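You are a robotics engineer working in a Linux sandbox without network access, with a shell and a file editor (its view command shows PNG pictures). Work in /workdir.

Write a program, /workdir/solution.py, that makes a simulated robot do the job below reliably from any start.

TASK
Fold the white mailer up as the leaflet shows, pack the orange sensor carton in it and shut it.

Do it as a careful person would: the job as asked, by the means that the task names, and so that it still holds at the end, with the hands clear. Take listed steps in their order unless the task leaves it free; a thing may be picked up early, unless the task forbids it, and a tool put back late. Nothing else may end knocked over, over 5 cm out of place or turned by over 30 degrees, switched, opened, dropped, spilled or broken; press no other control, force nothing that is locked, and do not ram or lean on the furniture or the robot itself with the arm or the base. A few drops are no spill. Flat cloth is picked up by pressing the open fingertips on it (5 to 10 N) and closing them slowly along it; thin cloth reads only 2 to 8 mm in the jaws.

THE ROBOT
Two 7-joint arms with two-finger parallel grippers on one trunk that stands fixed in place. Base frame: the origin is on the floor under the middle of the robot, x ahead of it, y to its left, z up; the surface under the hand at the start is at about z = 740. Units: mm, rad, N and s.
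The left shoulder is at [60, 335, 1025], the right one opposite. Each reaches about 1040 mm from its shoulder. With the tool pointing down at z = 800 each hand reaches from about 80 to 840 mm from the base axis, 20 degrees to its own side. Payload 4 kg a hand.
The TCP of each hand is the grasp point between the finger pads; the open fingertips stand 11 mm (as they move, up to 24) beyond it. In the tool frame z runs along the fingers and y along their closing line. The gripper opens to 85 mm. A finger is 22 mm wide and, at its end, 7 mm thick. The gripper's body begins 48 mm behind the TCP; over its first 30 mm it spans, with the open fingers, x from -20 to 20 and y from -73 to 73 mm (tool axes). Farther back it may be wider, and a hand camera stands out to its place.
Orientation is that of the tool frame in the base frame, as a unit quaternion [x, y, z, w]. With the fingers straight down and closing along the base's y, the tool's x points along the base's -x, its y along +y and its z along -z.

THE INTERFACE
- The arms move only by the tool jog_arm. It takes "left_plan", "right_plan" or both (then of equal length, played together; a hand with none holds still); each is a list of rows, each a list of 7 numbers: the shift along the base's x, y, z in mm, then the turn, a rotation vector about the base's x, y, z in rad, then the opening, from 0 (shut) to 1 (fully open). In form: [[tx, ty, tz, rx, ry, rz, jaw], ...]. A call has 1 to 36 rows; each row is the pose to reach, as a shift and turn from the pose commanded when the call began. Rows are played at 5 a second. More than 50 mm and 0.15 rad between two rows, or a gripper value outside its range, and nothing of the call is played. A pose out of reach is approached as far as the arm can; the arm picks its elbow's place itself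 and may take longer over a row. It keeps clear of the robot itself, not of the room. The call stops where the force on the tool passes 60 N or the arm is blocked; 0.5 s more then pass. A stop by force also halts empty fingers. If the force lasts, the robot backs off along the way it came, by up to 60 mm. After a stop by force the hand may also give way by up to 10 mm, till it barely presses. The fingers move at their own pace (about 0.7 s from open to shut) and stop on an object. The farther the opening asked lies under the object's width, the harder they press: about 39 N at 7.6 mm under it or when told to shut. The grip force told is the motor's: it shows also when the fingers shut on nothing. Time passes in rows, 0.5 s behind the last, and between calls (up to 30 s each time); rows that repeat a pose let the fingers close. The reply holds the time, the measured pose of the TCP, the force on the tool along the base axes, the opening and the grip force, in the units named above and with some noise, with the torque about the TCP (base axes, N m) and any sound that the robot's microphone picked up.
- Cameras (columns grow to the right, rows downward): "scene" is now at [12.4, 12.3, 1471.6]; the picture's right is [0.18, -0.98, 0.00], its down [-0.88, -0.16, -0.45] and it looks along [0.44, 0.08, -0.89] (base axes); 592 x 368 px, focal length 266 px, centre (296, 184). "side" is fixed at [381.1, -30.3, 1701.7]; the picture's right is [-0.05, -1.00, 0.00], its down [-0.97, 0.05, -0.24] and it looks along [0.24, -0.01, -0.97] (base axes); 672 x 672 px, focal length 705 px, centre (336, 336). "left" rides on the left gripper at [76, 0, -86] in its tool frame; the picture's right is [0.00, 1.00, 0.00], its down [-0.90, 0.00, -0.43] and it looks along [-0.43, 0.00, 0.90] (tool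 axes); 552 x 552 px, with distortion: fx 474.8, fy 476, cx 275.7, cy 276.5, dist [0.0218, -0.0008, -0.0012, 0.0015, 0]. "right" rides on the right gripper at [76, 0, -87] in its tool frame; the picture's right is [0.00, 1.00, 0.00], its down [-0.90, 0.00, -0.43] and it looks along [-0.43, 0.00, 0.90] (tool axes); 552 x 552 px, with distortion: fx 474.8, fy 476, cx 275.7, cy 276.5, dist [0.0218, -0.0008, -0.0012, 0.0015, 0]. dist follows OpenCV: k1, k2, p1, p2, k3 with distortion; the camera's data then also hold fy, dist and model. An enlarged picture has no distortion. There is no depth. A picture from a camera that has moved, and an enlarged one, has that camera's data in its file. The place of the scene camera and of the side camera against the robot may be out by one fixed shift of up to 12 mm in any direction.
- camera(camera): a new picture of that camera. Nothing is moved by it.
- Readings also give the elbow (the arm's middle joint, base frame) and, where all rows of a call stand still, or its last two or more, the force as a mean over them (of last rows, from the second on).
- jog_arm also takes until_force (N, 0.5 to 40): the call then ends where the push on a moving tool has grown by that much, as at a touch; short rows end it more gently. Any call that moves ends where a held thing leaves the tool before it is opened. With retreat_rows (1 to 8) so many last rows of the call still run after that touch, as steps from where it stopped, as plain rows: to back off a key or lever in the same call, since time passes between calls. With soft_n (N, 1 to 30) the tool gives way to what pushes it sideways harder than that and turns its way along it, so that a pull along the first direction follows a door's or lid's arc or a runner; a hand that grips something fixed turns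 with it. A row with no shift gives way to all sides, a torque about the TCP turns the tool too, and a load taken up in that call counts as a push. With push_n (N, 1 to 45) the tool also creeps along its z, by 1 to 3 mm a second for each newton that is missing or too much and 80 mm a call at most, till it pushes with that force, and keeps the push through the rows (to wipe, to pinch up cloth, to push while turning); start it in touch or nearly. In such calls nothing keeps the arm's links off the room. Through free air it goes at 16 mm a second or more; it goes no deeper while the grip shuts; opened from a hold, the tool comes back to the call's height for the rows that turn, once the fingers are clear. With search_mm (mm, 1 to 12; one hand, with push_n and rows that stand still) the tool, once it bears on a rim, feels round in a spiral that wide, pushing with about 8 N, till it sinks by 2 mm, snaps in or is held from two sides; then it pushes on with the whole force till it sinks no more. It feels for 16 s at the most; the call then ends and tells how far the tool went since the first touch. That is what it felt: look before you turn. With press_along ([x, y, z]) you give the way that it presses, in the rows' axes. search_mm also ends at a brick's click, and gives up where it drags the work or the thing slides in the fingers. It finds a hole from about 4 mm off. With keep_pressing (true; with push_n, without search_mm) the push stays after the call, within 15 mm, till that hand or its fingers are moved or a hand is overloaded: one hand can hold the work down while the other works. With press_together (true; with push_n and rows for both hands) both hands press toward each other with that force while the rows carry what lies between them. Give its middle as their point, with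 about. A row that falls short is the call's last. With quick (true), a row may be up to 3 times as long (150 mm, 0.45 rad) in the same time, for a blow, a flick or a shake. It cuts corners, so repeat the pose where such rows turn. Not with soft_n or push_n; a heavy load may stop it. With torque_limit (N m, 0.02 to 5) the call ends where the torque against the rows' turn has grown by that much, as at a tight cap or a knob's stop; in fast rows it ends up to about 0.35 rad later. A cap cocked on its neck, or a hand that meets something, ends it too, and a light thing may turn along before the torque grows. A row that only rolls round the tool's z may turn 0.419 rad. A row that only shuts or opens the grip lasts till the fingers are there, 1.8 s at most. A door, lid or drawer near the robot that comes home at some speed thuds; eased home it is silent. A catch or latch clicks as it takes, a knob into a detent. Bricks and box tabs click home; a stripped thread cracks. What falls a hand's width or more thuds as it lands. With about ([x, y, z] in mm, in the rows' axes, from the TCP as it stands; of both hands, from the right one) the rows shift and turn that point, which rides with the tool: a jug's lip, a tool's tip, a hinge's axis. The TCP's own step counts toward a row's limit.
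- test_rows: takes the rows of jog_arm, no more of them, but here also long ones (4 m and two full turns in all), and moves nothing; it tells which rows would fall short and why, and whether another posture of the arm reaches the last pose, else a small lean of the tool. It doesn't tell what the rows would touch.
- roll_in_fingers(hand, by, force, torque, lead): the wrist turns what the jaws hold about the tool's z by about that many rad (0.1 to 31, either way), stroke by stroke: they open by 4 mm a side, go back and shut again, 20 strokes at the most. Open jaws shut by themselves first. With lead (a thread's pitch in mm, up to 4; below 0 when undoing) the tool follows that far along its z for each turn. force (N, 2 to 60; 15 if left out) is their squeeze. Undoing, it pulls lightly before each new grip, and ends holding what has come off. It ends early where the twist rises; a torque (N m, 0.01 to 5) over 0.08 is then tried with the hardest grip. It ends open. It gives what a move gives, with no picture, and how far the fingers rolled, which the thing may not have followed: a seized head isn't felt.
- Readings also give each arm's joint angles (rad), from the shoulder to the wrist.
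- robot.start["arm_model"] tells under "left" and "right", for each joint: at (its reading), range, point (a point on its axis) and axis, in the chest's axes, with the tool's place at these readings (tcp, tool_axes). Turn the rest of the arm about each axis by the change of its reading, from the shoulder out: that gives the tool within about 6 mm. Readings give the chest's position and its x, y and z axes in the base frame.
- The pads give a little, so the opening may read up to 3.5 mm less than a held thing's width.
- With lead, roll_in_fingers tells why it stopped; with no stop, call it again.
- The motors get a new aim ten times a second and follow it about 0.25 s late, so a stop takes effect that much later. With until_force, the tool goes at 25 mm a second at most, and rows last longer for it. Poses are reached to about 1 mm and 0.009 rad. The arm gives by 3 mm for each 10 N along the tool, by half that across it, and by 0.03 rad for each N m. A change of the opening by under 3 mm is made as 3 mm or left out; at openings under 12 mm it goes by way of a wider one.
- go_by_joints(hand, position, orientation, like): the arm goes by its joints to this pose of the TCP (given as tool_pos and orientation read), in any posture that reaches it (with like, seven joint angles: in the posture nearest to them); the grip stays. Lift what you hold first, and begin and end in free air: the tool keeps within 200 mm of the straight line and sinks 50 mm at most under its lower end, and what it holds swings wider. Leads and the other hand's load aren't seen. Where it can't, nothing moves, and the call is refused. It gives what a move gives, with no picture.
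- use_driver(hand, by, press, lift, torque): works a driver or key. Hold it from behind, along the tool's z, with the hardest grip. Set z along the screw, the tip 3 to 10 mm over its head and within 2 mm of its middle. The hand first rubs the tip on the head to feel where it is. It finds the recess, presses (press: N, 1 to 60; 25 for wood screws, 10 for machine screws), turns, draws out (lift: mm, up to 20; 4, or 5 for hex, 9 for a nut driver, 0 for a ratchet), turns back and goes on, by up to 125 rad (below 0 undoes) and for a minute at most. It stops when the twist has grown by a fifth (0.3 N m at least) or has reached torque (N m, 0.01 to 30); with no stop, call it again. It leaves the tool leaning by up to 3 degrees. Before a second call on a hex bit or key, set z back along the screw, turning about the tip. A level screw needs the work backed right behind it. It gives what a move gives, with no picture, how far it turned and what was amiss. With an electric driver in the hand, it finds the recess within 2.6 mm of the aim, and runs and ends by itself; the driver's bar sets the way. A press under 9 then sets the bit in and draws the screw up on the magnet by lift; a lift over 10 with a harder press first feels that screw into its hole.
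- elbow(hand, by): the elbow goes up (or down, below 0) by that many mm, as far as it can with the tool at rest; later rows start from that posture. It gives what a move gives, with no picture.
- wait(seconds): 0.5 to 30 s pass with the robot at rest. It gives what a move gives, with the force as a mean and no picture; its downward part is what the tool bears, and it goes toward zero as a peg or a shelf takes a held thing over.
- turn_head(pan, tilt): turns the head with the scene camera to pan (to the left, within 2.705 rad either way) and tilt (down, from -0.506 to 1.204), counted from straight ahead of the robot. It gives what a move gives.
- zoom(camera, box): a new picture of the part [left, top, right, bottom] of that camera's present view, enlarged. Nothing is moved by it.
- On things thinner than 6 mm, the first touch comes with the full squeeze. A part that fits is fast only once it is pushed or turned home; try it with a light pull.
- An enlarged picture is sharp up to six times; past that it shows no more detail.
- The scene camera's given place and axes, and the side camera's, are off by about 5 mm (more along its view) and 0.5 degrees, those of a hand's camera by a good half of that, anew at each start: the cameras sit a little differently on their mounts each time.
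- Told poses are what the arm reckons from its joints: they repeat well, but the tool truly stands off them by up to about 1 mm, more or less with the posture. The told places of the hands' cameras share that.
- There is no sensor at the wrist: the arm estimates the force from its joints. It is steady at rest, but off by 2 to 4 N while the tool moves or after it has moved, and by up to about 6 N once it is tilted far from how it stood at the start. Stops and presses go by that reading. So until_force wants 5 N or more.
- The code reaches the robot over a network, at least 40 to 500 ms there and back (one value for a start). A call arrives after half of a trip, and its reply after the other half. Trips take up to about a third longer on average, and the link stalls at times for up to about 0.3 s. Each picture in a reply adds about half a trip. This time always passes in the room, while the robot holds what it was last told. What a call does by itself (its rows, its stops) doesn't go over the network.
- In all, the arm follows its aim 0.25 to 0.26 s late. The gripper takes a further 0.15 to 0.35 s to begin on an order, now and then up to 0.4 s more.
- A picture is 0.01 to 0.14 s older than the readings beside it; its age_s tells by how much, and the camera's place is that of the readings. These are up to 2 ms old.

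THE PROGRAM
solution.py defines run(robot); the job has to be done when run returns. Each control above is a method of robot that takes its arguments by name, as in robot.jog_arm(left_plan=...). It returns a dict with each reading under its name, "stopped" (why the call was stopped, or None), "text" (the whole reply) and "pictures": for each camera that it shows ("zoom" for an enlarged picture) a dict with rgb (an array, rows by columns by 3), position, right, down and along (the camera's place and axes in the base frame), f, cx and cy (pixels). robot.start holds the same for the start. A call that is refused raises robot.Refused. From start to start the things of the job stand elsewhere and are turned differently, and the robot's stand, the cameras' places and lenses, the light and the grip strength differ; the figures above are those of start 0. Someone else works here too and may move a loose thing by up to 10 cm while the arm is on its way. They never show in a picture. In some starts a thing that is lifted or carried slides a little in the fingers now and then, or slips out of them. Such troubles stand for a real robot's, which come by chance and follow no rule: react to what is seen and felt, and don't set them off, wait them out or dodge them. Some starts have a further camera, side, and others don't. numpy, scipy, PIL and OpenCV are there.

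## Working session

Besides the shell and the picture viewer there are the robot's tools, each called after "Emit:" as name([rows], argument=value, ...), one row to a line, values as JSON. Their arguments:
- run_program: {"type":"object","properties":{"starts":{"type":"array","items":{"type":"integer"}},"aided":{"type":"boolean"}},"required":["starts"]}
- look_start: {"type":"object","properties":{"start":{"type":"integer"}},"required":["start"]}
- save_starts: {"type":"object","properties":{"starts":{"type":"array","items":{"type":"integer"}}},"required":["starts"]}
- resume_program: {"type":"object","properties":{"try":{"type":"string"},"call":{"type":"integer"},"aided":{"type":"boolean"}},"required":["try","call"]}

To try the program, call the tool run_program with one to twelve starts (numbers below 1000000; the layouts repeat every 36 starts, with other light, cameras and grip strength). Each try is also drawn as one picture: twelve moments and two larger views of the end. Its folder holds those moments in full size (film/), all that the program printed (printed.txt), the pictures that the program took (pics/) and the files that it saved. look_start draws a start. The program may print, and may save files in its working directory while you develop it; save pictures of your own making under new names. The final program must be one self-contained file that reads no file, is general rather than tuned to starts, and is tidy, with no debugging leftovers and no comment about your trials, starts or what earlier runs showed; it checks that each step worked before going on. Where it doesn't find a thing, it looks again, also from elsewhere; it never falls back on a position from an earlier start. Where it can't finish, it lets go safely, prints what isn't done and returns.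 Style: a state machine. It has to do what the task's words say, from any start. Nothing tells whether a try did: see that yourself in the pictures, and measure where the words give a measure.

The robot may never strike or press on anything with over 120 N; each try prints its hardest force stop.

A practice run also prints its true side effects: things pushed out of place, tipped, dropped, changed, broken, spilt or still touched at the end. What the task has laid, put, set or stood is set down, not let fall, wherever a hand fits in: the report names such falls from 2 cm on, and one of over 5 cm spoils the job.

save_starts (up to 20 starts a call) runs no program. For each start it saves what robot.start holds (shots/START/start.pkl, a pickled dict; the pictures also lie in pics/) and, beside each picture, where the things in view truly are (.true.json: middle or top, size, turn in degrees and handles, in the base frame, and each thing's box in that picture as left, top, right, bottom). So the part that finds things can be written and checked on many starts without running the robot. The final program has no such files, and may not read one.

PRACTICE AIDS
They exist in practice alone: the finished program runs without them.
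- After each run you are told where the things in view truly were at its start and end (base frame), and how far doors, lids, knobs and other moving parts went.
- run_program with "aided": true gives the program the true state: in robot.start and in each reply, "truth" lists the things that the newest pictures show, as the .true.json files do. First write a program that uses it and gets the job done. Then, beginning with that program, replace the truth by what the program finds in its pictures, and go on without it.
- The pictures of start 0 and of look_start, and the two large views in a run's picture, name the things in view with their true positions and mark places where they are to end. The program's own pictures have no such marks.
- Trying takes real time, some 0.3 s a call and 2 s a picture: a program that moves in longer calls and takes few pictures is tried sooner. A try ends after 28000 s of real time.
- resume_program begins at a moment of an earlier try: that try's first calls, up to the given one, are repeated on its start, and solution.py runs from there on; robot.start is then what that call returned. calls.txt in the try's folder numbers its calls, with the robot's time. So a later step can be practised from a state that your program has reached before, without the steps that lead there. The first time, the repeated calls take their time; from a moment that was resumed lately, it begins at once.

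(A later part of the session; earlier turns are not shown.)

```bash
cd /workdir && cat src/e_watch.py && cat dev/tail.py && cat lg.sh dev/res.py && ls runs | tail -30
```

```text
class Eyes:
    """Finds the mailer and the carton, mostly with the head's camera."""

    TILT = 1.02
    TABLE = vec((150, 0, TABLE_Z), (1050, 0, TABLE_Z), (520, -540, TABLE_Z), (520, 540, TABLE_Z))

    def __init__(self, body):
        self.body, self.wide, self.hand = body, None, None
        self.fixes = {camera: np.zeros(6) for camera in ("scene", *SIDES)}

    def turn(self, pan):
        self.body.call("turn_head", pan=pan, tilt=self.TILT)
        self.wide = Camera(self.body.call("camera", camera="scene")["pictures"]["scene"])

    def view(self, points, border=0):
        """An enlarged view of these points and a border in mm."""
        pixels = self.wide.project(points)
        border *= self.wide.scale(points.mean(0))
        low = np.clip(pixels.min(0) - border, 0, self.wide.size - 40)
        high = np.clip(pixels.max(0) + border, low + 30, self.wide.size)
        picture = self.body.call("zoom", camera="scene", box=[int(v) for v in (*low, *high)])["pictures"]["zoom"]
        return View(Camera(picture, self.fixes["scene"]), np.r_[self.body.balls(LEFT), self.body.balls(RIGHT)])

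    def hand_view(self, side):
        pose = self.body.pose(side)
        picture = self.body.call("camera", camera=HAND[side])["pictures"][HAND[side]]
        return View(Camera(picture, self.fixes[side], pose.axes), hand_balls(pose)[FINGER_BALLS])

    def things(self):
        """The flat blank and the carton, wherever they lie."""
        for pan in (0, 0.35, -0.35):
            self.turn(pan)
            score, frame = search_mailer(self.view(self.TABLE), Mailer(Frame(500, 0, 0)), rad(np.arange(0, 360, 6)))
            if score > 0.4:
                blank = fit_frame(self.view(Mailer(frame).cloud(), 25), Mailer(frame), (16, 12, 8, 5, 4))
                if carton := self.carton(blank, None):
                    return blank, carton
        raise Setback("the flat mailer and the carton are not both to be seen")

    def calibrate(self, blank, side, hand_views):
        """Finds how the head's camera and this hand's really sit, from the blank as both show it."""
        view = self.view(blank.cloud(), 25)
        if fit_frame(view, blank, (16, 12, 8, 5, 4)).frame.offset(blank.frame) > 4:
            raise Setback("the mailer was moved while it was measured")
        scene_fix, hand_fix, blank, share = fit_mounts(view, hand_views, blank)
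        if share < 0.7:
            raise Setback("the cameras disagree about the mailer")
        self.hand, self.fixes["scene"], self.fixes[side] = side, scene_fix, hand_fix
        return blank

    def mailer(self, expected, other, side, least_share):
        """The mailer as the head or this hand sees it now; other holds the angles that its hinges may have instead."""
        shapes = [expected] + [expected.bent(other)] * bool(other)
        hinges = [name for name in other if name[0] != "ridge"]
        hand_view = side and self.hand_view(side)

        def fit(frame, names):
            view = hand_view or self.view(np.concatenate([shape.moved(frame).cloud() for shape in shapes]), 40)
            return fit_mailer(view, [shape.moved(frame) for shape in shapes], names)

        def attempts():
            yield expected.frame, hinges
            view, yaws = hand_view or self.view(self.TABLE), expected.frame.yaw + rad(np.arange(-60, 61, 3))
            frame = max((search_mailer(view, shape, yaws) for shape in shapes), key=lambda entry: entry[0])[1]
            yield frame, hinges
            yield frame, [name for name in HINGES if name[0] != "ridge"]

        for attempt in attempts():
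            with suppress(Setback):
                found, share = fit(*attempt)
                if share > least_share:
                    return found
        raise Setback("the mailer is not to be made out")

    def glance(self, expected, hinges):
        """The mailer's exact place while a hand is at it; the named hinges may have given a little."""
        view = self.view(expected.cloud(), 40)
        if len(view.rims(expected)[0]) < 40:
            return expected
        found, share = fit_bends(view, expected, (10, 6, 4, 3, 2), 6, hinges)
        if share < 0.55:
            raise Setback("the mailer is no longer where it was")
        return found

    def carton(self, mailer, last, side=None):
        """The carton, or None; it is sought where it was last, then all over the view of the head or of this hand."""
        known = (last or mailer).frame
        hand_view = side and self.hand_view(side)
        for anywhere in (False, True)[last is None:]:
            near = spot_carton(hand_view or self.view(self.TABLE), known.origin) if anywhere else known.origin
            if near is None:
                continue
            carton, quality = fit_carton(hand_view or self.view(near[None], 110), mailer, near)
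            if quality > 0.75:
                yaw = known.yaw + wrap(2 * (carton.frame.yaw - known.yaw)) / 2
                return carton._replace(frame=Frame(*carton.frame.origin[:2], yaw))
        return None


# ================= development tail (not part of the final program)
import pickle, time as _time
np.set_printoptions(precision=1, suppress=True, linewidth=170)
NAMES = {"front wall": "front", "back wall": "back", "lid": "lid", "tuck flap": "tuck"}
for _s, _w in HAND.items():
    NAMES |= {f"{_w} {a}": (b, _s) for a, b in (("front ear", "front ear"), ("back ear", "back ear"), ("outer wall", "outer"), ("wall top", "ridge"), ("inner wall", "inner"), ("lid wing", "wing"))}
def short(n): return n[:2] if isinstance(n, str) else "LR"[n[1] > 0] + "".join(w[0] for w in n[0].split())
def show(m, names=None):
    return "@%.0f,%.0f,%.1f " % (*m.frame.place[:2], deg(wrap(m.frame.yaw))) + " ".join(f"{short(n)}={v:.0f}" for n, v in m.bends.items() if (abs(v) > 1.5 if names is None else n in names))
class Dev:
    T = {}; log = None; job = None; fresh = []; state = ""; calls = 0; truth_looks = True
def note(*a): print(*a, file=Dev.log, flush=True)
def true_mailer():
    m = Dev.T["white mailer"]; bends = {NAMES[n]: t["now"] for n, t in Dev.T.items() if n in NAMES}
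    rough = Mailer(Frame(*m["centre"][:2], rad(m["yaw"])), bends)
    return rough
def take(reply):
    t = reply.get("truth")
    if t:
        t = t.get("things", []) if isinstance(t, dict) else t
        Dev.fresh = [x["name"].replace("white mailer ", "") for x in t]
        for x in t: Dev.T[x["name"].replace("white mailer ", "")] = x
_call = Body.call
def call(self, control, **kw):
    r = _call(self, control, **kw); take(r); Dev.calls += 1
    if control in ("jog_arm", "wait", "go_by_joints"):
        F = lambda s: HAND[s][0].upper() + "(%.0f %.0f %.0f|%.1f)" % (*self.read(s, "ft_force"), self.width(s))
        moved = [s for s in SIDES if HAND[s] + "_plan" in kw]
        j = Dev.job; tip = ""
        if j and j.mailer:
            for s in moved:
                p = self.pose(s); tip += " %s%s m%.2f/J%d" % (HAND[s][0], np.round(j.mailer.frame.from_base(p.at + p.axes[:, 2] * tip_length(p.jaw))).astype(int), self.arms[s].margin(self.joints(s)), 1 + np.minimum(self.joints(s) - self.arms[s].limits[:, 0], self.arms[s].limits[:, 1] - self.joints(s)).argmin())
        extra = [l for l in r["text"].split("\n") if l and not l.startswith(("stops so", "clock", "left_", "right_", "chest", "head", "left joints", "right joints"))]
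        note(f"  {Dev.calls} {r['clock']:.0f}", F(LEFT), F(RIGHT), tip, (show(true_mailer()) + " t%.0f" % Dev.T["white mailer"]["tilt"]) if Dev.T else "", [e[:110] for e in extra] or "")
    return r
Body.call = call
def record(kind, view, **more):
    p = dict(view.camera.picture); p["rgb"] = cv2.imencode(".png", p["rgb"])[1]
    b = Dev.job.body
    with open("looks.pkl", "ab") as f:
        pickle.dump(dict(kind=kind, pic=p, fix=view.fix, mount=view.camera.mount, balls=view.balls, hand="dist" in p, q={s: b.joints(s) for s in SIDES}, T=dict(Dev.T), fresh=Dev.fresh, state=Dev.state, call=Dev.calls, **more), f)
_cinit = Camera.__init__
def cinit(self, picture, fix=np.zeros(6), mount=np.eye(3)): _cinit(self, picture, fix, mount); self.fix = fix
Camera.__init__ = cinit
_vinit = View.__init__
def vinit(self, camera, balls):
    _vinit(self, camera, balls); self.balls = balls; self.fix = camera.fix; Dev.views.append(self)
Dev.views = []
View.__init__ = vinit
def watched(kind, method):
    def look(self, expected, other, *more):
        Dev.views = []; t0 = _time.process_time(); prior = dict(place=expected.frame.place, bends=dict(expected.bends), hinges=other if kind == "glance" else dict(other)); Dev.shares = []
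        try:
            m = method(self, expected, other, *more); info = ("hand " if more and more[0] else "") + "share " + ",".join("%.2f" % s for s in Dev.shares[-3:]) + " views %d cpu %.1f" % (len(Dev.views), _time.process_time() - t0)
            if Dev.T:
                t = true_mailer(); bad = {short(n): (round(m[n]), round(t[n])) for n in PANELS if abs(m[n] - t[n]) > 6}
                note("  " + kind, "err %.1f,%.1f,%.1f" % (*t.frame.from_base(m.frame.origin)[:2], deg(wrap(m.frame.yaw - t.frame.yaw))), str(bad).replace("'", "").replace(" ", ""), info)
            else: note("  " + kind, show(m), info)
            return m
        except Setback:
            note("  " + kind, "FAILED", Dev.shares); raise
        finally:
            for v in Dev.views: record(kind, v, **prior)
    return look
_fit_bends = fit_bends
def fit_bends(*a, **k):
    m, s = _fit_bends(*a, **k); Dev.shares.append(round(float(s), 2)); return m, s
_fit_carton = fit_carton
def fit_carton(view, m, near):
    c, q = _fit_carton(view, m, near); t = Dev.T.get("orange sensor carton", {})
    if Dev.state[:4] in ("SURV", "PARK", "PACK") or q < 0.8 or Dev.last_state[:4] in ("PACK", "PARK"):
        record("carton", view, place=m.frame.place, bends=dict(m.bends), last=near); note("  CARTON", c.frame.place[:2], round(deg(c.frame.yaw)), c.size[1], "q %.2f" % q, t.get("centre"), t.get("yaw"))
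    return c, q
Eyes.mailer, Eyes.glance = watched("mailer", Eyes.mailer), watched("glance", Eyes.glance)
_fit_mounts = fit_mounts
def fit_mounts(*a):
    r = _fit_mounts(*a); note("  mounts share %.2f" % r[3]); return r
Dev.last_state = ""
_init, _enter = Job.__init__, Job.enter
def init(self, robot):
    Dev.log = open("log.txt", "w"); Dev.job = self; take(robot.start); _init(self, robot)
    if robot.start["clock"] > 0: resume(self)
def resume(job):
    R = min(RESUME, key=lambda r: abs(r["clock"] - job.body.reading["clock"])); Dev.calls = R["call"]; eyes = job.eyes; eyes.fixes["scene"] = np.array(R["fix"]); eyes.hand = R.get("hand", LEFT); eyes.fixes[eyes.hand] = np.array(R.get("hand_fix", np.zeros(6))); job.body.clicks = R.get("clicks", 0)
    eyes.wide = Camera(job.body.call("camera", camera="scene")["pictures"]["scene"]); v = eyes.view(eyes.TABLE)
    job.mailer = Mailer(Frame(*R["place"]), R["bends"]); job.carton = Carton(Frame(*R["carton"]), CARTON); job.packed = R["packed"]
    job.planner = Planner(job.body.arms, Table(v, job.mailer, job.carton)); job.stations = [Frame(*p) for p in R["stations"]]
    job.first_flap = R["flap"]; job.from_busy = job.planner.busy_area(Mailer(job.stations[0]), job.first_flap, *job.stations); job.hands_out = False
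    if R.get("inspect"): job.unsure = {}
def enter(self, state, part):
    main = state not in (State.WITHDRAW, State.INSPECT)
    if main:
        Dev.state = Dev.last_state = state.name + "".join(f" {p}" for p in part)
        if self.stations: note("RESUME", dict(call=Dev.calls, fix=self.eyes.fixes["scene"].round(5).tolist(), hand=self.eyes.hand, hand_fix=self.eyes.fixes[self.eyes.hand].round(5).tolist(), clicks=self.body.clicks, place=self.mailer.frame.place.round(4).tolist(), bends={n: round(float(v), 1) for n, v in self.mailer.bends.items() if v}, carton=self.carton.frame.place.round(3).tolist(), packed=bool(self.packed), stations=[f.place.round(4).tolist() for f in self.stations], flap=self.first_flap))
        if STOP and Dev.state.startswith(STOP): raise SystemExit
    else: Dev.state = state.name
    note(f"== {Dev.calls} {self.body.reading['clock']:.0f}", Dev.state)
    try: _enter(self, state, part)
    except Setback as e: note("SETBACK", e); raise
    if state is State.SURVEY: note("stations", [f.place for f in self.stations], self.first_flap, *[self.eyes.fixes[k] * ([1] * 3 + [1000] * 3) for k in ("scene", self.eyes.hand)])
    if state is State.INSPECT: note("-> ", Dev.last_state, show(self.mailer), "packed" * bool(self.packed))
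Job.__init__, Job.enter = init, enter
_run = run
def run(robot):
    try: _run(robot)
    except SystemExit: pass
    print("t=%.0f" % Dev.job.body.reading["clock"], Dev.last_state, {k[0].name + str(k[1]): v for k, v in Dev.job.tries.items() if v > 1}, show(true_mailer()) if Dev.T else "")
STOP = RESUME = None
def also_by_hand():
    _inspect = Job.inspect
    def inspect(self):
        if self.tries[State.INSPECT, ()] == 1 and Dev.last_state in ("CREASE -1", "RAISE_SIDE -1", "BEND_FLAPS"):
            side = self.eyes.hand
            self.travel(side, self.planner.viewpoint(side, self.mailer.frame.origin, -side * EY, 170, 250))
            with suppress(Setback): self.eyes.mailer(self.mailer, self.unsure, side, 0.3)
            self.withdraw()
        _inspect(self)
    Job.inspect = inspect
#!/bin/bash
# lg.sh run 'STATE' nth : the log of that state without unchanged angles
python3 - "$@" <<'P'
import sys,re,glob
f=glob.glob(f'/workdir/runs/{sys.argv[1]}*/log.txt')[0]; L=open(f).read().split('\n'); n=int(sys.argv[3]) if len(sys.argv)>3 else 1
idx=[i for i,l in enumerate(L) if l.startswith('==') and l.split(' ',3)[3].startswith(sys.argv[2])]; i=idx[n-1]; last={}
for l in L[i:]:
    if l.startswith('RESUME') or l.startswith('  carton'): continue
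    if '@' in l and l.startswith('  '):
        a,b=l.split('@',1); b,_,c=b.partition(' ['); toks=b.split(); cur=dict(t.split('=') for t in toks if '=' in t); cur['@']=toks[0]; cur['t']=[t for t in toks if re.fullmatch(r't\d+',t)][-1:] and toks[-1]
        ch=[f'{k}={cur.get(k,0)}' for k in dict.fromkeys([*cur,*last]) if cur.get(k,0)!=last.get(k,0)]; last=cur
        l=re.sub(r'\[ +','[',re.sub(r' +',' ',a))+' '.join(ch)+(' ['+c[:90] if c else '')
        l=re.sub(r' m(0\.[2-9]|[1-9]\.)\d+/J\d','',l)
    print(l[:190])
    if l.startswith('->'): break
P
# res.py run_start:STATE[:n] ... -> prints RESUME=[...] ; the calls go to stderr
import sys,re
out=[]
for a in sys.argv[1:]:
    run,state,*n=a.split(':'); n=int(n[0]) if n else 1
    L=open(f'/workdir/runs/{run}/log.txt').read().split('\n')
    i=[i for i,l in enumerate(L) if l.startswith('==') and l.split(' ',3)[3].startswith(state)][n-1]
    R=eval(L[i-1][7:]); R['clock']=float(L[i].split()[2]); out.append(R); print(run,R['call'],R['clock'],file=sys.stderr)
print('RESUME='+repr(out))
056_start136
057_start109
057_start110
057_start118
057_start119
057_start126
057_start131
057_start132
057_start134
057_start137
057_start138
057_start139
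057_start140
058_start138
059_start126
060_start144
060_start145
060_start146
060_start147
060_start148
060_start149
060_start150
060_start151
060_start152
060_start153
060_start154
060_start155
061_start149
062_start149
063_start149
```

```bash
cd /workdir; ls data | tail -30
```

```text
looks_056_126.pkl
looks_056_128.pkl
looks_056_131.pkl
looks_056_132.pkl
looks_056_134.pkl
looks_056_135.pkl
looks_056_136.pkl
looks_057_109.pkl
looks_057_110.pkl
looks_057_118.pkl
looks_057_119.pkl
looks_057_126.pkl
looks_057_131.pkl
looks_057_132.pkl
looks_057_134.pkl
looks_057_137.pkl
looks_057_138.pkl
looks_057_139.pkl
looks_057_140.pkl
looks_061_149.pkl
looks_062_149.pkl
looks_063_149.pkl
maps.pkl
r060
survey_14.pkl
survey_20.pkl
survey_24.pkl
survey_25.pkl
survey_33.pkl
survey_4.pkl
```

```bash
cd /workdir && ./lg.sh 061_start149 "SWING" 1; ./lg.sh 061_start149 "CREASE 1" 1; ./lg.sh 061_start149 "FOLD_EARS 1" 1;  ./lg.sh 061_start149 "RAISE_SIDE 1" 1; ./lg.sh 061_start149 "LOCK_SIDE 1" 1
```

```text
== 96 185 SWING
 97 190 L(1 2 0|73.6) R(2 1 1|30.1) l[-170 0 73] fr=51 tu=47 @=381,-21,-120.0 t=t0
  glance err 0.2,-1.1,-0.4 {} share 1.00 views 1 cpu 0.1
 99 192 L(2 -0 7|73.6) R(1 1 1|30.1) l[-170 1 8] 
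 100 193 L(-2 1 29|76.8) R(1 1 1|30.1) l[-170 1 8] 
  glance err 0.0,-1.0,-0.4 {} share 0.99 views 1 cpu 0.1
 102 197 L(-3 2 30|76.5) R(-0 -0 2|70.1) r[0 225 86] 
 103 201 L(-3 2 30|76.5) R(2 -1 2|2.9) r[0 207 21] tu=90
 104 209 L(-3 2 30|76.5) R(7 -3 5|3.2) r[0 -89 95] m-0.01/J7 ba=139 li=19 tu=-46 Lbe=-4 @=381,-21,-121.0 ["right hand out of reach, approached as far as the arm can: row 35 (row 35: the arm 
 105 215 L(-3 2 30|76.5) R(6 -2 4|2.9) ba=141 li=16 Lbe=-10 @=380,-21,-121.0
 106 218 L(-3 2 30|76.5) R(0 0 4|3.2) r[0 63 176] ba=82 li=7 @=381,-21,-120.0 tu=0 Lbe=0
 107 220 L(-3 2 30|76.5) R(0 -0 0|49.9) r[0 63 226] ba=81 li=6
== 107 220 WITHDRAW
 108 221 L(1 -1 -2|73.3) R(0 -0 -0|49.9) l[-194 0 51]  ['stopped in row 4 (left hand): the held thing left the tool; the commanded pose is now the
 109 222 L(2 1 -2|73.3) R(-0 -0 -0|49.9) l[-210 2 93] 
 110 226 L(1 -1 1|29.6) R(1 -0 0|30.1) l[-382 -178 276] r[307 227 276] 
== 110 226 INSPECT
  mailer err -0.1,-1.2,-0.4 {} share 0.98,0.98 views 1 cpu 2.9
->  SWING @380,-20,-120.4 fr=50 ba=81 li=5 tu=2 
== 112 226 CREASE 1
 113 233 L(1 1 0|74.4) R(1 1 -0|30.1) l[-170 0 74] fr=51 ba=81 li=6 @=381,-21,-120.0 t=t0
  glance err 0.1,-1.1,-0.4 {} share 0.98 views 1 cpu 0.1
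 115 235 L(1 -2 8|74.9) R(1 1 0|30.1) l[-170 0 8] 
 116 237 L(-3 0 31|76.0) R(1 1 0|30.1) l[-170 1 8] 
  glance err -0.1,-1.1,-0.4 {} share 0.98 views 1 cpu 0.1
 118 239 L(-3 0 30|76.5) R(1 -1 0|0.0) r[28 120 222] 
 119 241 L(-3 0 30|76.5) R(1 -0 2|0.0) r[28 120 31] 
 120 244 L(-3 0 30|76.5) R(4 0 2|0.0) r[28 33 31] ba=134
 121 246 L(-3 1 30|76.0) R(5 -9 22|0.0) r[28 27 25] ba=144 Lbe=-13 Rbe=-13
 122 257 L(-3 0 30|76.0) R(4 -3 10|0.0) ba=154 Lbe=-48 Rbe=-48 @=381,-21,-121.0
 123 259 L(-3 0 30|76.0) R(-1 1 1|0.0) r[28 64 43] ba=92 Lbe=-23 Rbe=-23
 124 261 L(-3 0 30|76.0) R(2 -0 0|0.0) r[29 120 222] 
== 124 261 WITHDRAW
 125 263 L(-1 0 -0|81.6) R(2 -0 1|0.0) l[-199 0 60]  ['stopped in row 5 (left hand): the held thing left the tool; the commanded pose is now the
 126 263 L(1 -2 -0|73.9) R(2 -0 0|0.0) l[-211 2 93] 
 127 267 L(1 -1 -1|29.6) R(0 1 1|30.1) l[-382 -178 276] r[308 226 276] 
== 127 267 INSPECT
  mailer err -0.1,-1.4,0.5 {} share 0.98,0.98 views 1 cpu 4.6
->  CREASE 1 @380,-20,-120.5 fr=50 ba=92 li=5 tu=2 Lbe=-23 Rbe=-23 
== 159 343 FOLD_EARS 1
 160 350 L(-1 2 0|0.0) R(1 1 0|30.1) l[-55 -32 106] fr=89 ba=89 li=6 Lfe=-23 Lbe=-23 Rfe=-23 Rbe=-23 @=430,-19,-90.0 t=t0
 161 351 L(0 2 1|0.0) R(0 1 0|30.1) l[-21 -36 92] 
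  glance err 0.1,-0.8,0.2 {} share 0.99 views 1 cpu 0.1
 163 353 L(0 0 3|0.0) R(0 1 0|30.1) l[-23 -9 5] @=431,-19,-90.0
 164 354 L(-4 5 25|0.0) R(0 1 0|30.1) l[-23 -9 4] 
  glance err 0.1,-1.1,0.2 {} share 1.00 views 1 cpu 0.1
 166 359 L(-4 5 24|0.0) R(-1 -0 1|12.0) r[227 -79 133] @=431,-20,-90.0
 167 363 L(-4 5 26|0.0) R(1 -1 2|12.0) r[150 -102 55] 
 168 364 L(-4 5 25|0.0) R(-1 0 -1|32.0) r[113 -96 25] Rfe=-17
 169 368 L(-4 3 24|0.0) R(1 -3 0|35.2) r[85 -44 29] m0.15/J7 Rfe=103 @=433,-19,-89.0
 170 370 L(-4 4 24|0.0) R(1 -2 -0|21.1) r[62 -44 29] m0.14/J7 fr=83 Rfe=146
 171 372 L(-4 4 24|0.0) R(4 -2 1|7.2) r[58 -47 30] m0.16/J7 fr=88 Rfe=172
 172 375 L(-4 3 24|0.0) R(-1 1 0|32.3) r[150 -42 25] m0.17/J7 fr=82 Rfe=93 @=433,-20,-89.0
 173 381 L(-3 3 24|0.0) R(-2 1 -1|12.5) r[150 24 106] 
 174 386 L(-4 3 25|0.0) R(-1 0 -1|12.5) r[150 91 106] 
 175 388 L(-4 3 26|0.0) R(-0 1 1|12.5) r[150 102 55] 
 176 389 L(-4 2 25|0.0) R(1 0 0|32.0) r[114 96 25] Rbe=-9
 177 392 L(-4 3 26|0.0) R(-1 -3 -0|36.5) r[86 45 30] m0.13/J7 ba=93 Rbe=102 @=432,-21,-90.0
 178 394 L(-4 3 26|0.0) R(1 -4 -1|21.6) r[63 44 29] m0.10/J7 ba=91 li=5 Rbe=145
 179 396 L(-4 3 26|0.0) R(1 -6 -0|6.7) r[59 51 30] m0.12/J7 ba=90 Rbe=172
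 180 400 L(-4 2 25|0.0) R(-0 2 -0|31.7) r[150 42 25] m0.16/J7 ba=89 Rbe=90
== 180 400 WITHDRAW
 181 402 L(-4 2 25|0.0) R(-1 1 -1|31.7) r[225 42 68] 
 182 404 L(-0 -0 -2|0.0) R(-0 1 -1|31.7) l[-34 -27 88] @=432,-20,-90.0
 183 409 L(2 -1 0|30.1) R(0 1 1|31.7) l[-388 -10 260] r[368 -8 259] 
 184 411 L(0 -1 0|30.1) R(2 2 -1|31.7) l[-419 -8 276] r[381 -12 277] 
== 184 411 INSPECT
  mailer err -0.2,-1.1,0.0 {} share 0.95,0.95 views 1 cpu 3.4
->  FOLD_EARS 1 @431,-20,-90.0 fr=82 ba=89 li=4 tu=2 Lfe=-22 Lbe=-23 Rfe=93 Rbe=90 
== 210 464 RAISE_SIDE 1
 211 473 L(-0 3 3|0.0) R(2 1 1|30.1) l[-55 -34 107] fr=85 ba=88 li=5 Lfe=93 Lbe=90 Rfe=93 Rbe=90 @=432,-20,-90.0 t=t0
 212 474 L(0 1 1|0.0) R(1 0 0|30.1) l[-21 -36 91] 
  glance err -0.6,-0.8,0.0 {} share 0.96 views 1 cpu 0.1
 214 476 L(-1 -1 4|0.0) R(1 1 0|30.1) l[-22 -10 5] 
 215 477 L(-6 5 27|0.0) R(1 1 0|30.1) l[-22 -10 4] 
  glance err -0.7,-0.8,0.0 {} share 0.98 views 1 cpu 0.1
 217 481 L(-5 5 27|0.0) R(2 -2 2|32.8) r[220 -3 70] 
 218 483 L(-6 5 27|0.0) R(2 -0 1|32.8) r[219 -3 8] 
 219 484 L(-6 5 27|0.0) R(1 1 2|32.8) r[219 -3 0] 
 220 486 L(-6 6 27|0.0) R(2 -12 0|30.7) r[214 -2 0] @=433,-19,-90.0
 221 486 L(-6 6 27|0.0) R(2 -12 0|30.7) r[214 -2 0] 
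 222 487 L(-6 6 27|0.0) R(2 -12 0|30.7) r[214 -2 0] 
 223 488 L(-6 6 27|0.0) R(2 -11 -0|30.7) r[214 -2 2] 
 224 489 L(-6 6 27|0.0) R(2 -11 -1|30.7) r[213 -2 5] Rr=2 Ri=2
 225 493 L(-5 5 27|0.0) R(1 -4 1|30.7) r[157 -2 53] Ro=2 Rr=10 Ri=83
 226 494 L(-6 6 27|0.0) R(1 -3 1|30.7) 
 227 495 L(-6 6 27|0.0) R(2 1 -0|31.2) r[157 -3 72] Ri=42 Ro=0 Rr=0
 228 499 L(-5 5 27|0.0) R(1 1 1|78.4) r[175 -15 86] 
 229 502 L(-5 5 27|0.0) R(2 -3 1|2.9) r[150 -15 22] Ro=6 Rr=9 Ri=75
 230 507 L(-3 2 28|0.0) R(2 -3 -8|2.9) r[89 -15 81] m0.14/J7 Lfe=92 Lo=2 Ro=90 Rr=-2 @=434,-21,-90.0 t=t2 Ri=0
 231 510 L(-3 2 28|0.0) R(3 -3 -9|2.9) 
 232 512 L(-3 3 27|0.0) R(2 -0 -0|44.0) r[134 -15 122] m0.18/J7 Ri=25 @=434,-22,-90.0 t=t0 Lo=0 Rr=0
== 232 512 WITHDRAW
 233 514 L(0 0 -2|0.0) R(1 0 -0|44.0) l[-34 -27 86] Ro=48 @=433,-21,-90.0
 234 519 L(-1 -2 -1|30.1) R(1 2 -0|30.1) l[-388 -12 260] r[360 -12 264] 
 235 520 L(1 -0 -0|30.1) R(2 1 0|30.1) l[-419 -10 275] r[380 -11 277] 
== 235 520 INSPECT
  mailer err -0.7,-0.2,0.2 {} share 0.93,0.93 views 1 cpu 1.7
->  RAISE_SIDE 1 @433,-20,-89.8 fr=84 ba=89 li=3 tu=2 Lfe=92 Lbe=90 Rfe=93 Rbe=90 Ro=47 Rr=2 Ri=25 
== 265 578 LOCK_SIDE 1
 266 586 L(2 1 1|30.1) R(1 1 1|30.1) l[-200 -34 177] fr=85 ba=88 li=5 Lfe=92 Lbe=90 Lo=48 Li=26 Rfe=93 Rbe=90 Ro=48 Ri=25 @=434,-19,-90.0 t=t0
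 267 590 L(-0 -0 1|30.1) R(2 0 1|30.1) l[-55 -51 110] 
  glance err 0.1,-0.1,0.3 {} share 0.92 views 1 cpu 0.1
 269 593 L(1 1 0|2.9) R(2 0 1|30.1) l[-55 -52 32] fr=90 Lo=47 @=433,-19,-90.0
 270 594 L(-2 4 21|2.9) R(2 0 1|30.1) l[-55 -51 32] @=434,-20,-90.0
  glance err -1.0,-0.4,0.2 {} share 0.95 views 1 cpu 0.1
 272 598 L(-2 4 22|2.9) R(0 -1 1|0.0) r[185 -9 130] 
 273 600 L(-2 4 20|2.9) R(2 -6 5|0.0) r[90 -10 68] Rbe=93 Ro=91 Rr=14 Ri=51
 274 601 L(-3 4 22|2.9) R(2 -4 6|0.0) r[85 -10 65] Rr=21 Ri=64
 275 602 L(-4 5 25|2.9) R(0 -5 13|0.0) r[81 -10 62] Rr=51 Ri=42
 276 603 L(-3 4 21|2.9) R(-0 -6 13|0.0) r[79 -10 57] Rr=86 Ri=29
 277 604 L(-3 6 25|2.9) R(-2 -8 23|0.0) r[79 -10 57] Rfe=94 Rbe=94 Rr=94 Ri=27
 278 610 L(-2 6 24|2.9) R(-1 -7 23|0.0) Rr=95 @=435,-20,-90.0
 279 613 L(-1 5 23|2.9) R(0 0 -1|0.0) r[170 -11 130] Ro=52 Rr=55
 280 617 L(0 4 19|2.9) R(2 2 1|62.4) r[191 -12 125] 
 281 618 L(-1 3 19|2.9) R(2 -0 4|62.4) r[191 -12 62] Rfe=93 @=435,-21,-90.0
 282 623 L(-1 5 22|2.9) R(-1 1 8|63.2) r[88 -12 47] m0.15/J7 Rbe=90 Ro=76 Rr=59 Ri=61
 283 624 L(0 4 21|2.9) R(0 -1 6|53.6) r[83 -12 47] m0.14/J7 Rr=57 Ri=64
 284 625 L(-1 3 23|2.9) R(1 0 4|45.1) r[79 -12 44] m0.12/J7 Rbe=99 Ro=80 Ri=65
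 285 626 L(-2 4 24|2.9) R(1 -2 1|35.5) r[75 -12 42] m0.11/J7 Rbe=91 Ro=89 Rr=72 Ri=50 ['stopped in row 2 (right hand): the held thing left the tool; the commanded pose is now th
 286 627 L(-1 4 20|2.9) R(-0 -1 2|38.7) r[75 -12 42] m0.12/J7 Rbe=90 Ro=88 Rr=74 Ri=46
 287 628 L(-2 4 24|2.9) R(1 2 3|38.7) r[75 -11 26] m0.15/J7 ba=89 Rfe=92 Ro=87 Rr=87 Ri=50
 288 630 L(-0 3 23|2.9) R(1 -1 2|30.4) r[77 -12 22] m0.16/J7 Rfe=90 Ro=90 Rr=90 Ri=57
 289 631 L(1 3 23|2.9) R(1 -1 3|20.8) r[82 -12 22] m0.17/J7 Ro=89 Rr=94 Ri=68
 290 632 L(-0 4 22|2.9) R(1 3 0|18.4) r[83 -12 22] m0.19/J7 Rr=85 Ri=80
 291 634 L(1 4 22|2.9) R(2 -3 -0|9.6) r[87 -12 24] m0.18/J7 ba=88 Ro=90 Rr=71 Ri=109
 292 635 L(0 4 22|2.9) R(2 6 -1|9.1) r[88 -12 24] m0.19/J7 
 293 636 L(2 2 20|2.9) R(2 4 1|14.7) r[91 -12 22] Rr=78 Ri=102 @=435,-22,-90.0
 294 637 L(-0 4 22|2.9) R(1 4 5|14.7) r[91 -12 13] ba=89 Rfe=89 Rbe=89 Rr=84 Ri=96 ['heard: click']
 295 639 L(-2 3 21|2.9) R(1 2 1|29.6) r[84 -12 90] m0.11/J7 Rr=83
 296 642 L(-3 2 23|2.9) R(2 1 1|0.0) r[82 -10 95] @=436,-22,-90.0
 297 643 L(-2 1 23|2.9) R(2 0 2|0.0) r[83 -10 63] 
 298 645 L(-1 0 23|2.9) R(-1 0 22|0.0) r[81 -9 57] Rfe=90 Rbe=90 Rr=93 Ri=87
 299 646 L(-2 1 23|2.9) R(1 -0 1|0.0) r[83 -10 110] Rfe=89 Ri=86
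== 299 646 WITHDRAW
 300 647 L(-2 2 23|2.9) R(1 -0 -1|0.0) r[83 -26 206] 
 301 650 L(0 0 0|28.0) R(2 0 0|0.0) l[-74 -53 115] @=435,-22,-90.0
 302 655 L(0 -1 1|30.7) R(1 2 1|30.1) l[-281 -28 211] r[262 -20 248] 
 303 659 L(-0 -2 2|30.7) R(2 1 1|30.1) l[-419 -12 276] r[381 -15 277] 
== 303 659 INSPECT
  mailer err -0.9,0.3,0.3 {} share 0.94,0.94 views 1 cpu 0.8
->  LOCK_SIDE 1 @435,-21,-89.7 fr=89 ba=90 li=3 tu=3 Lfe=92 Lbe=90 Lo=46 Lr=4 Li=26 Rfe=90 Rbe=90 Ro=90 Rr=92 Ri=87 
```

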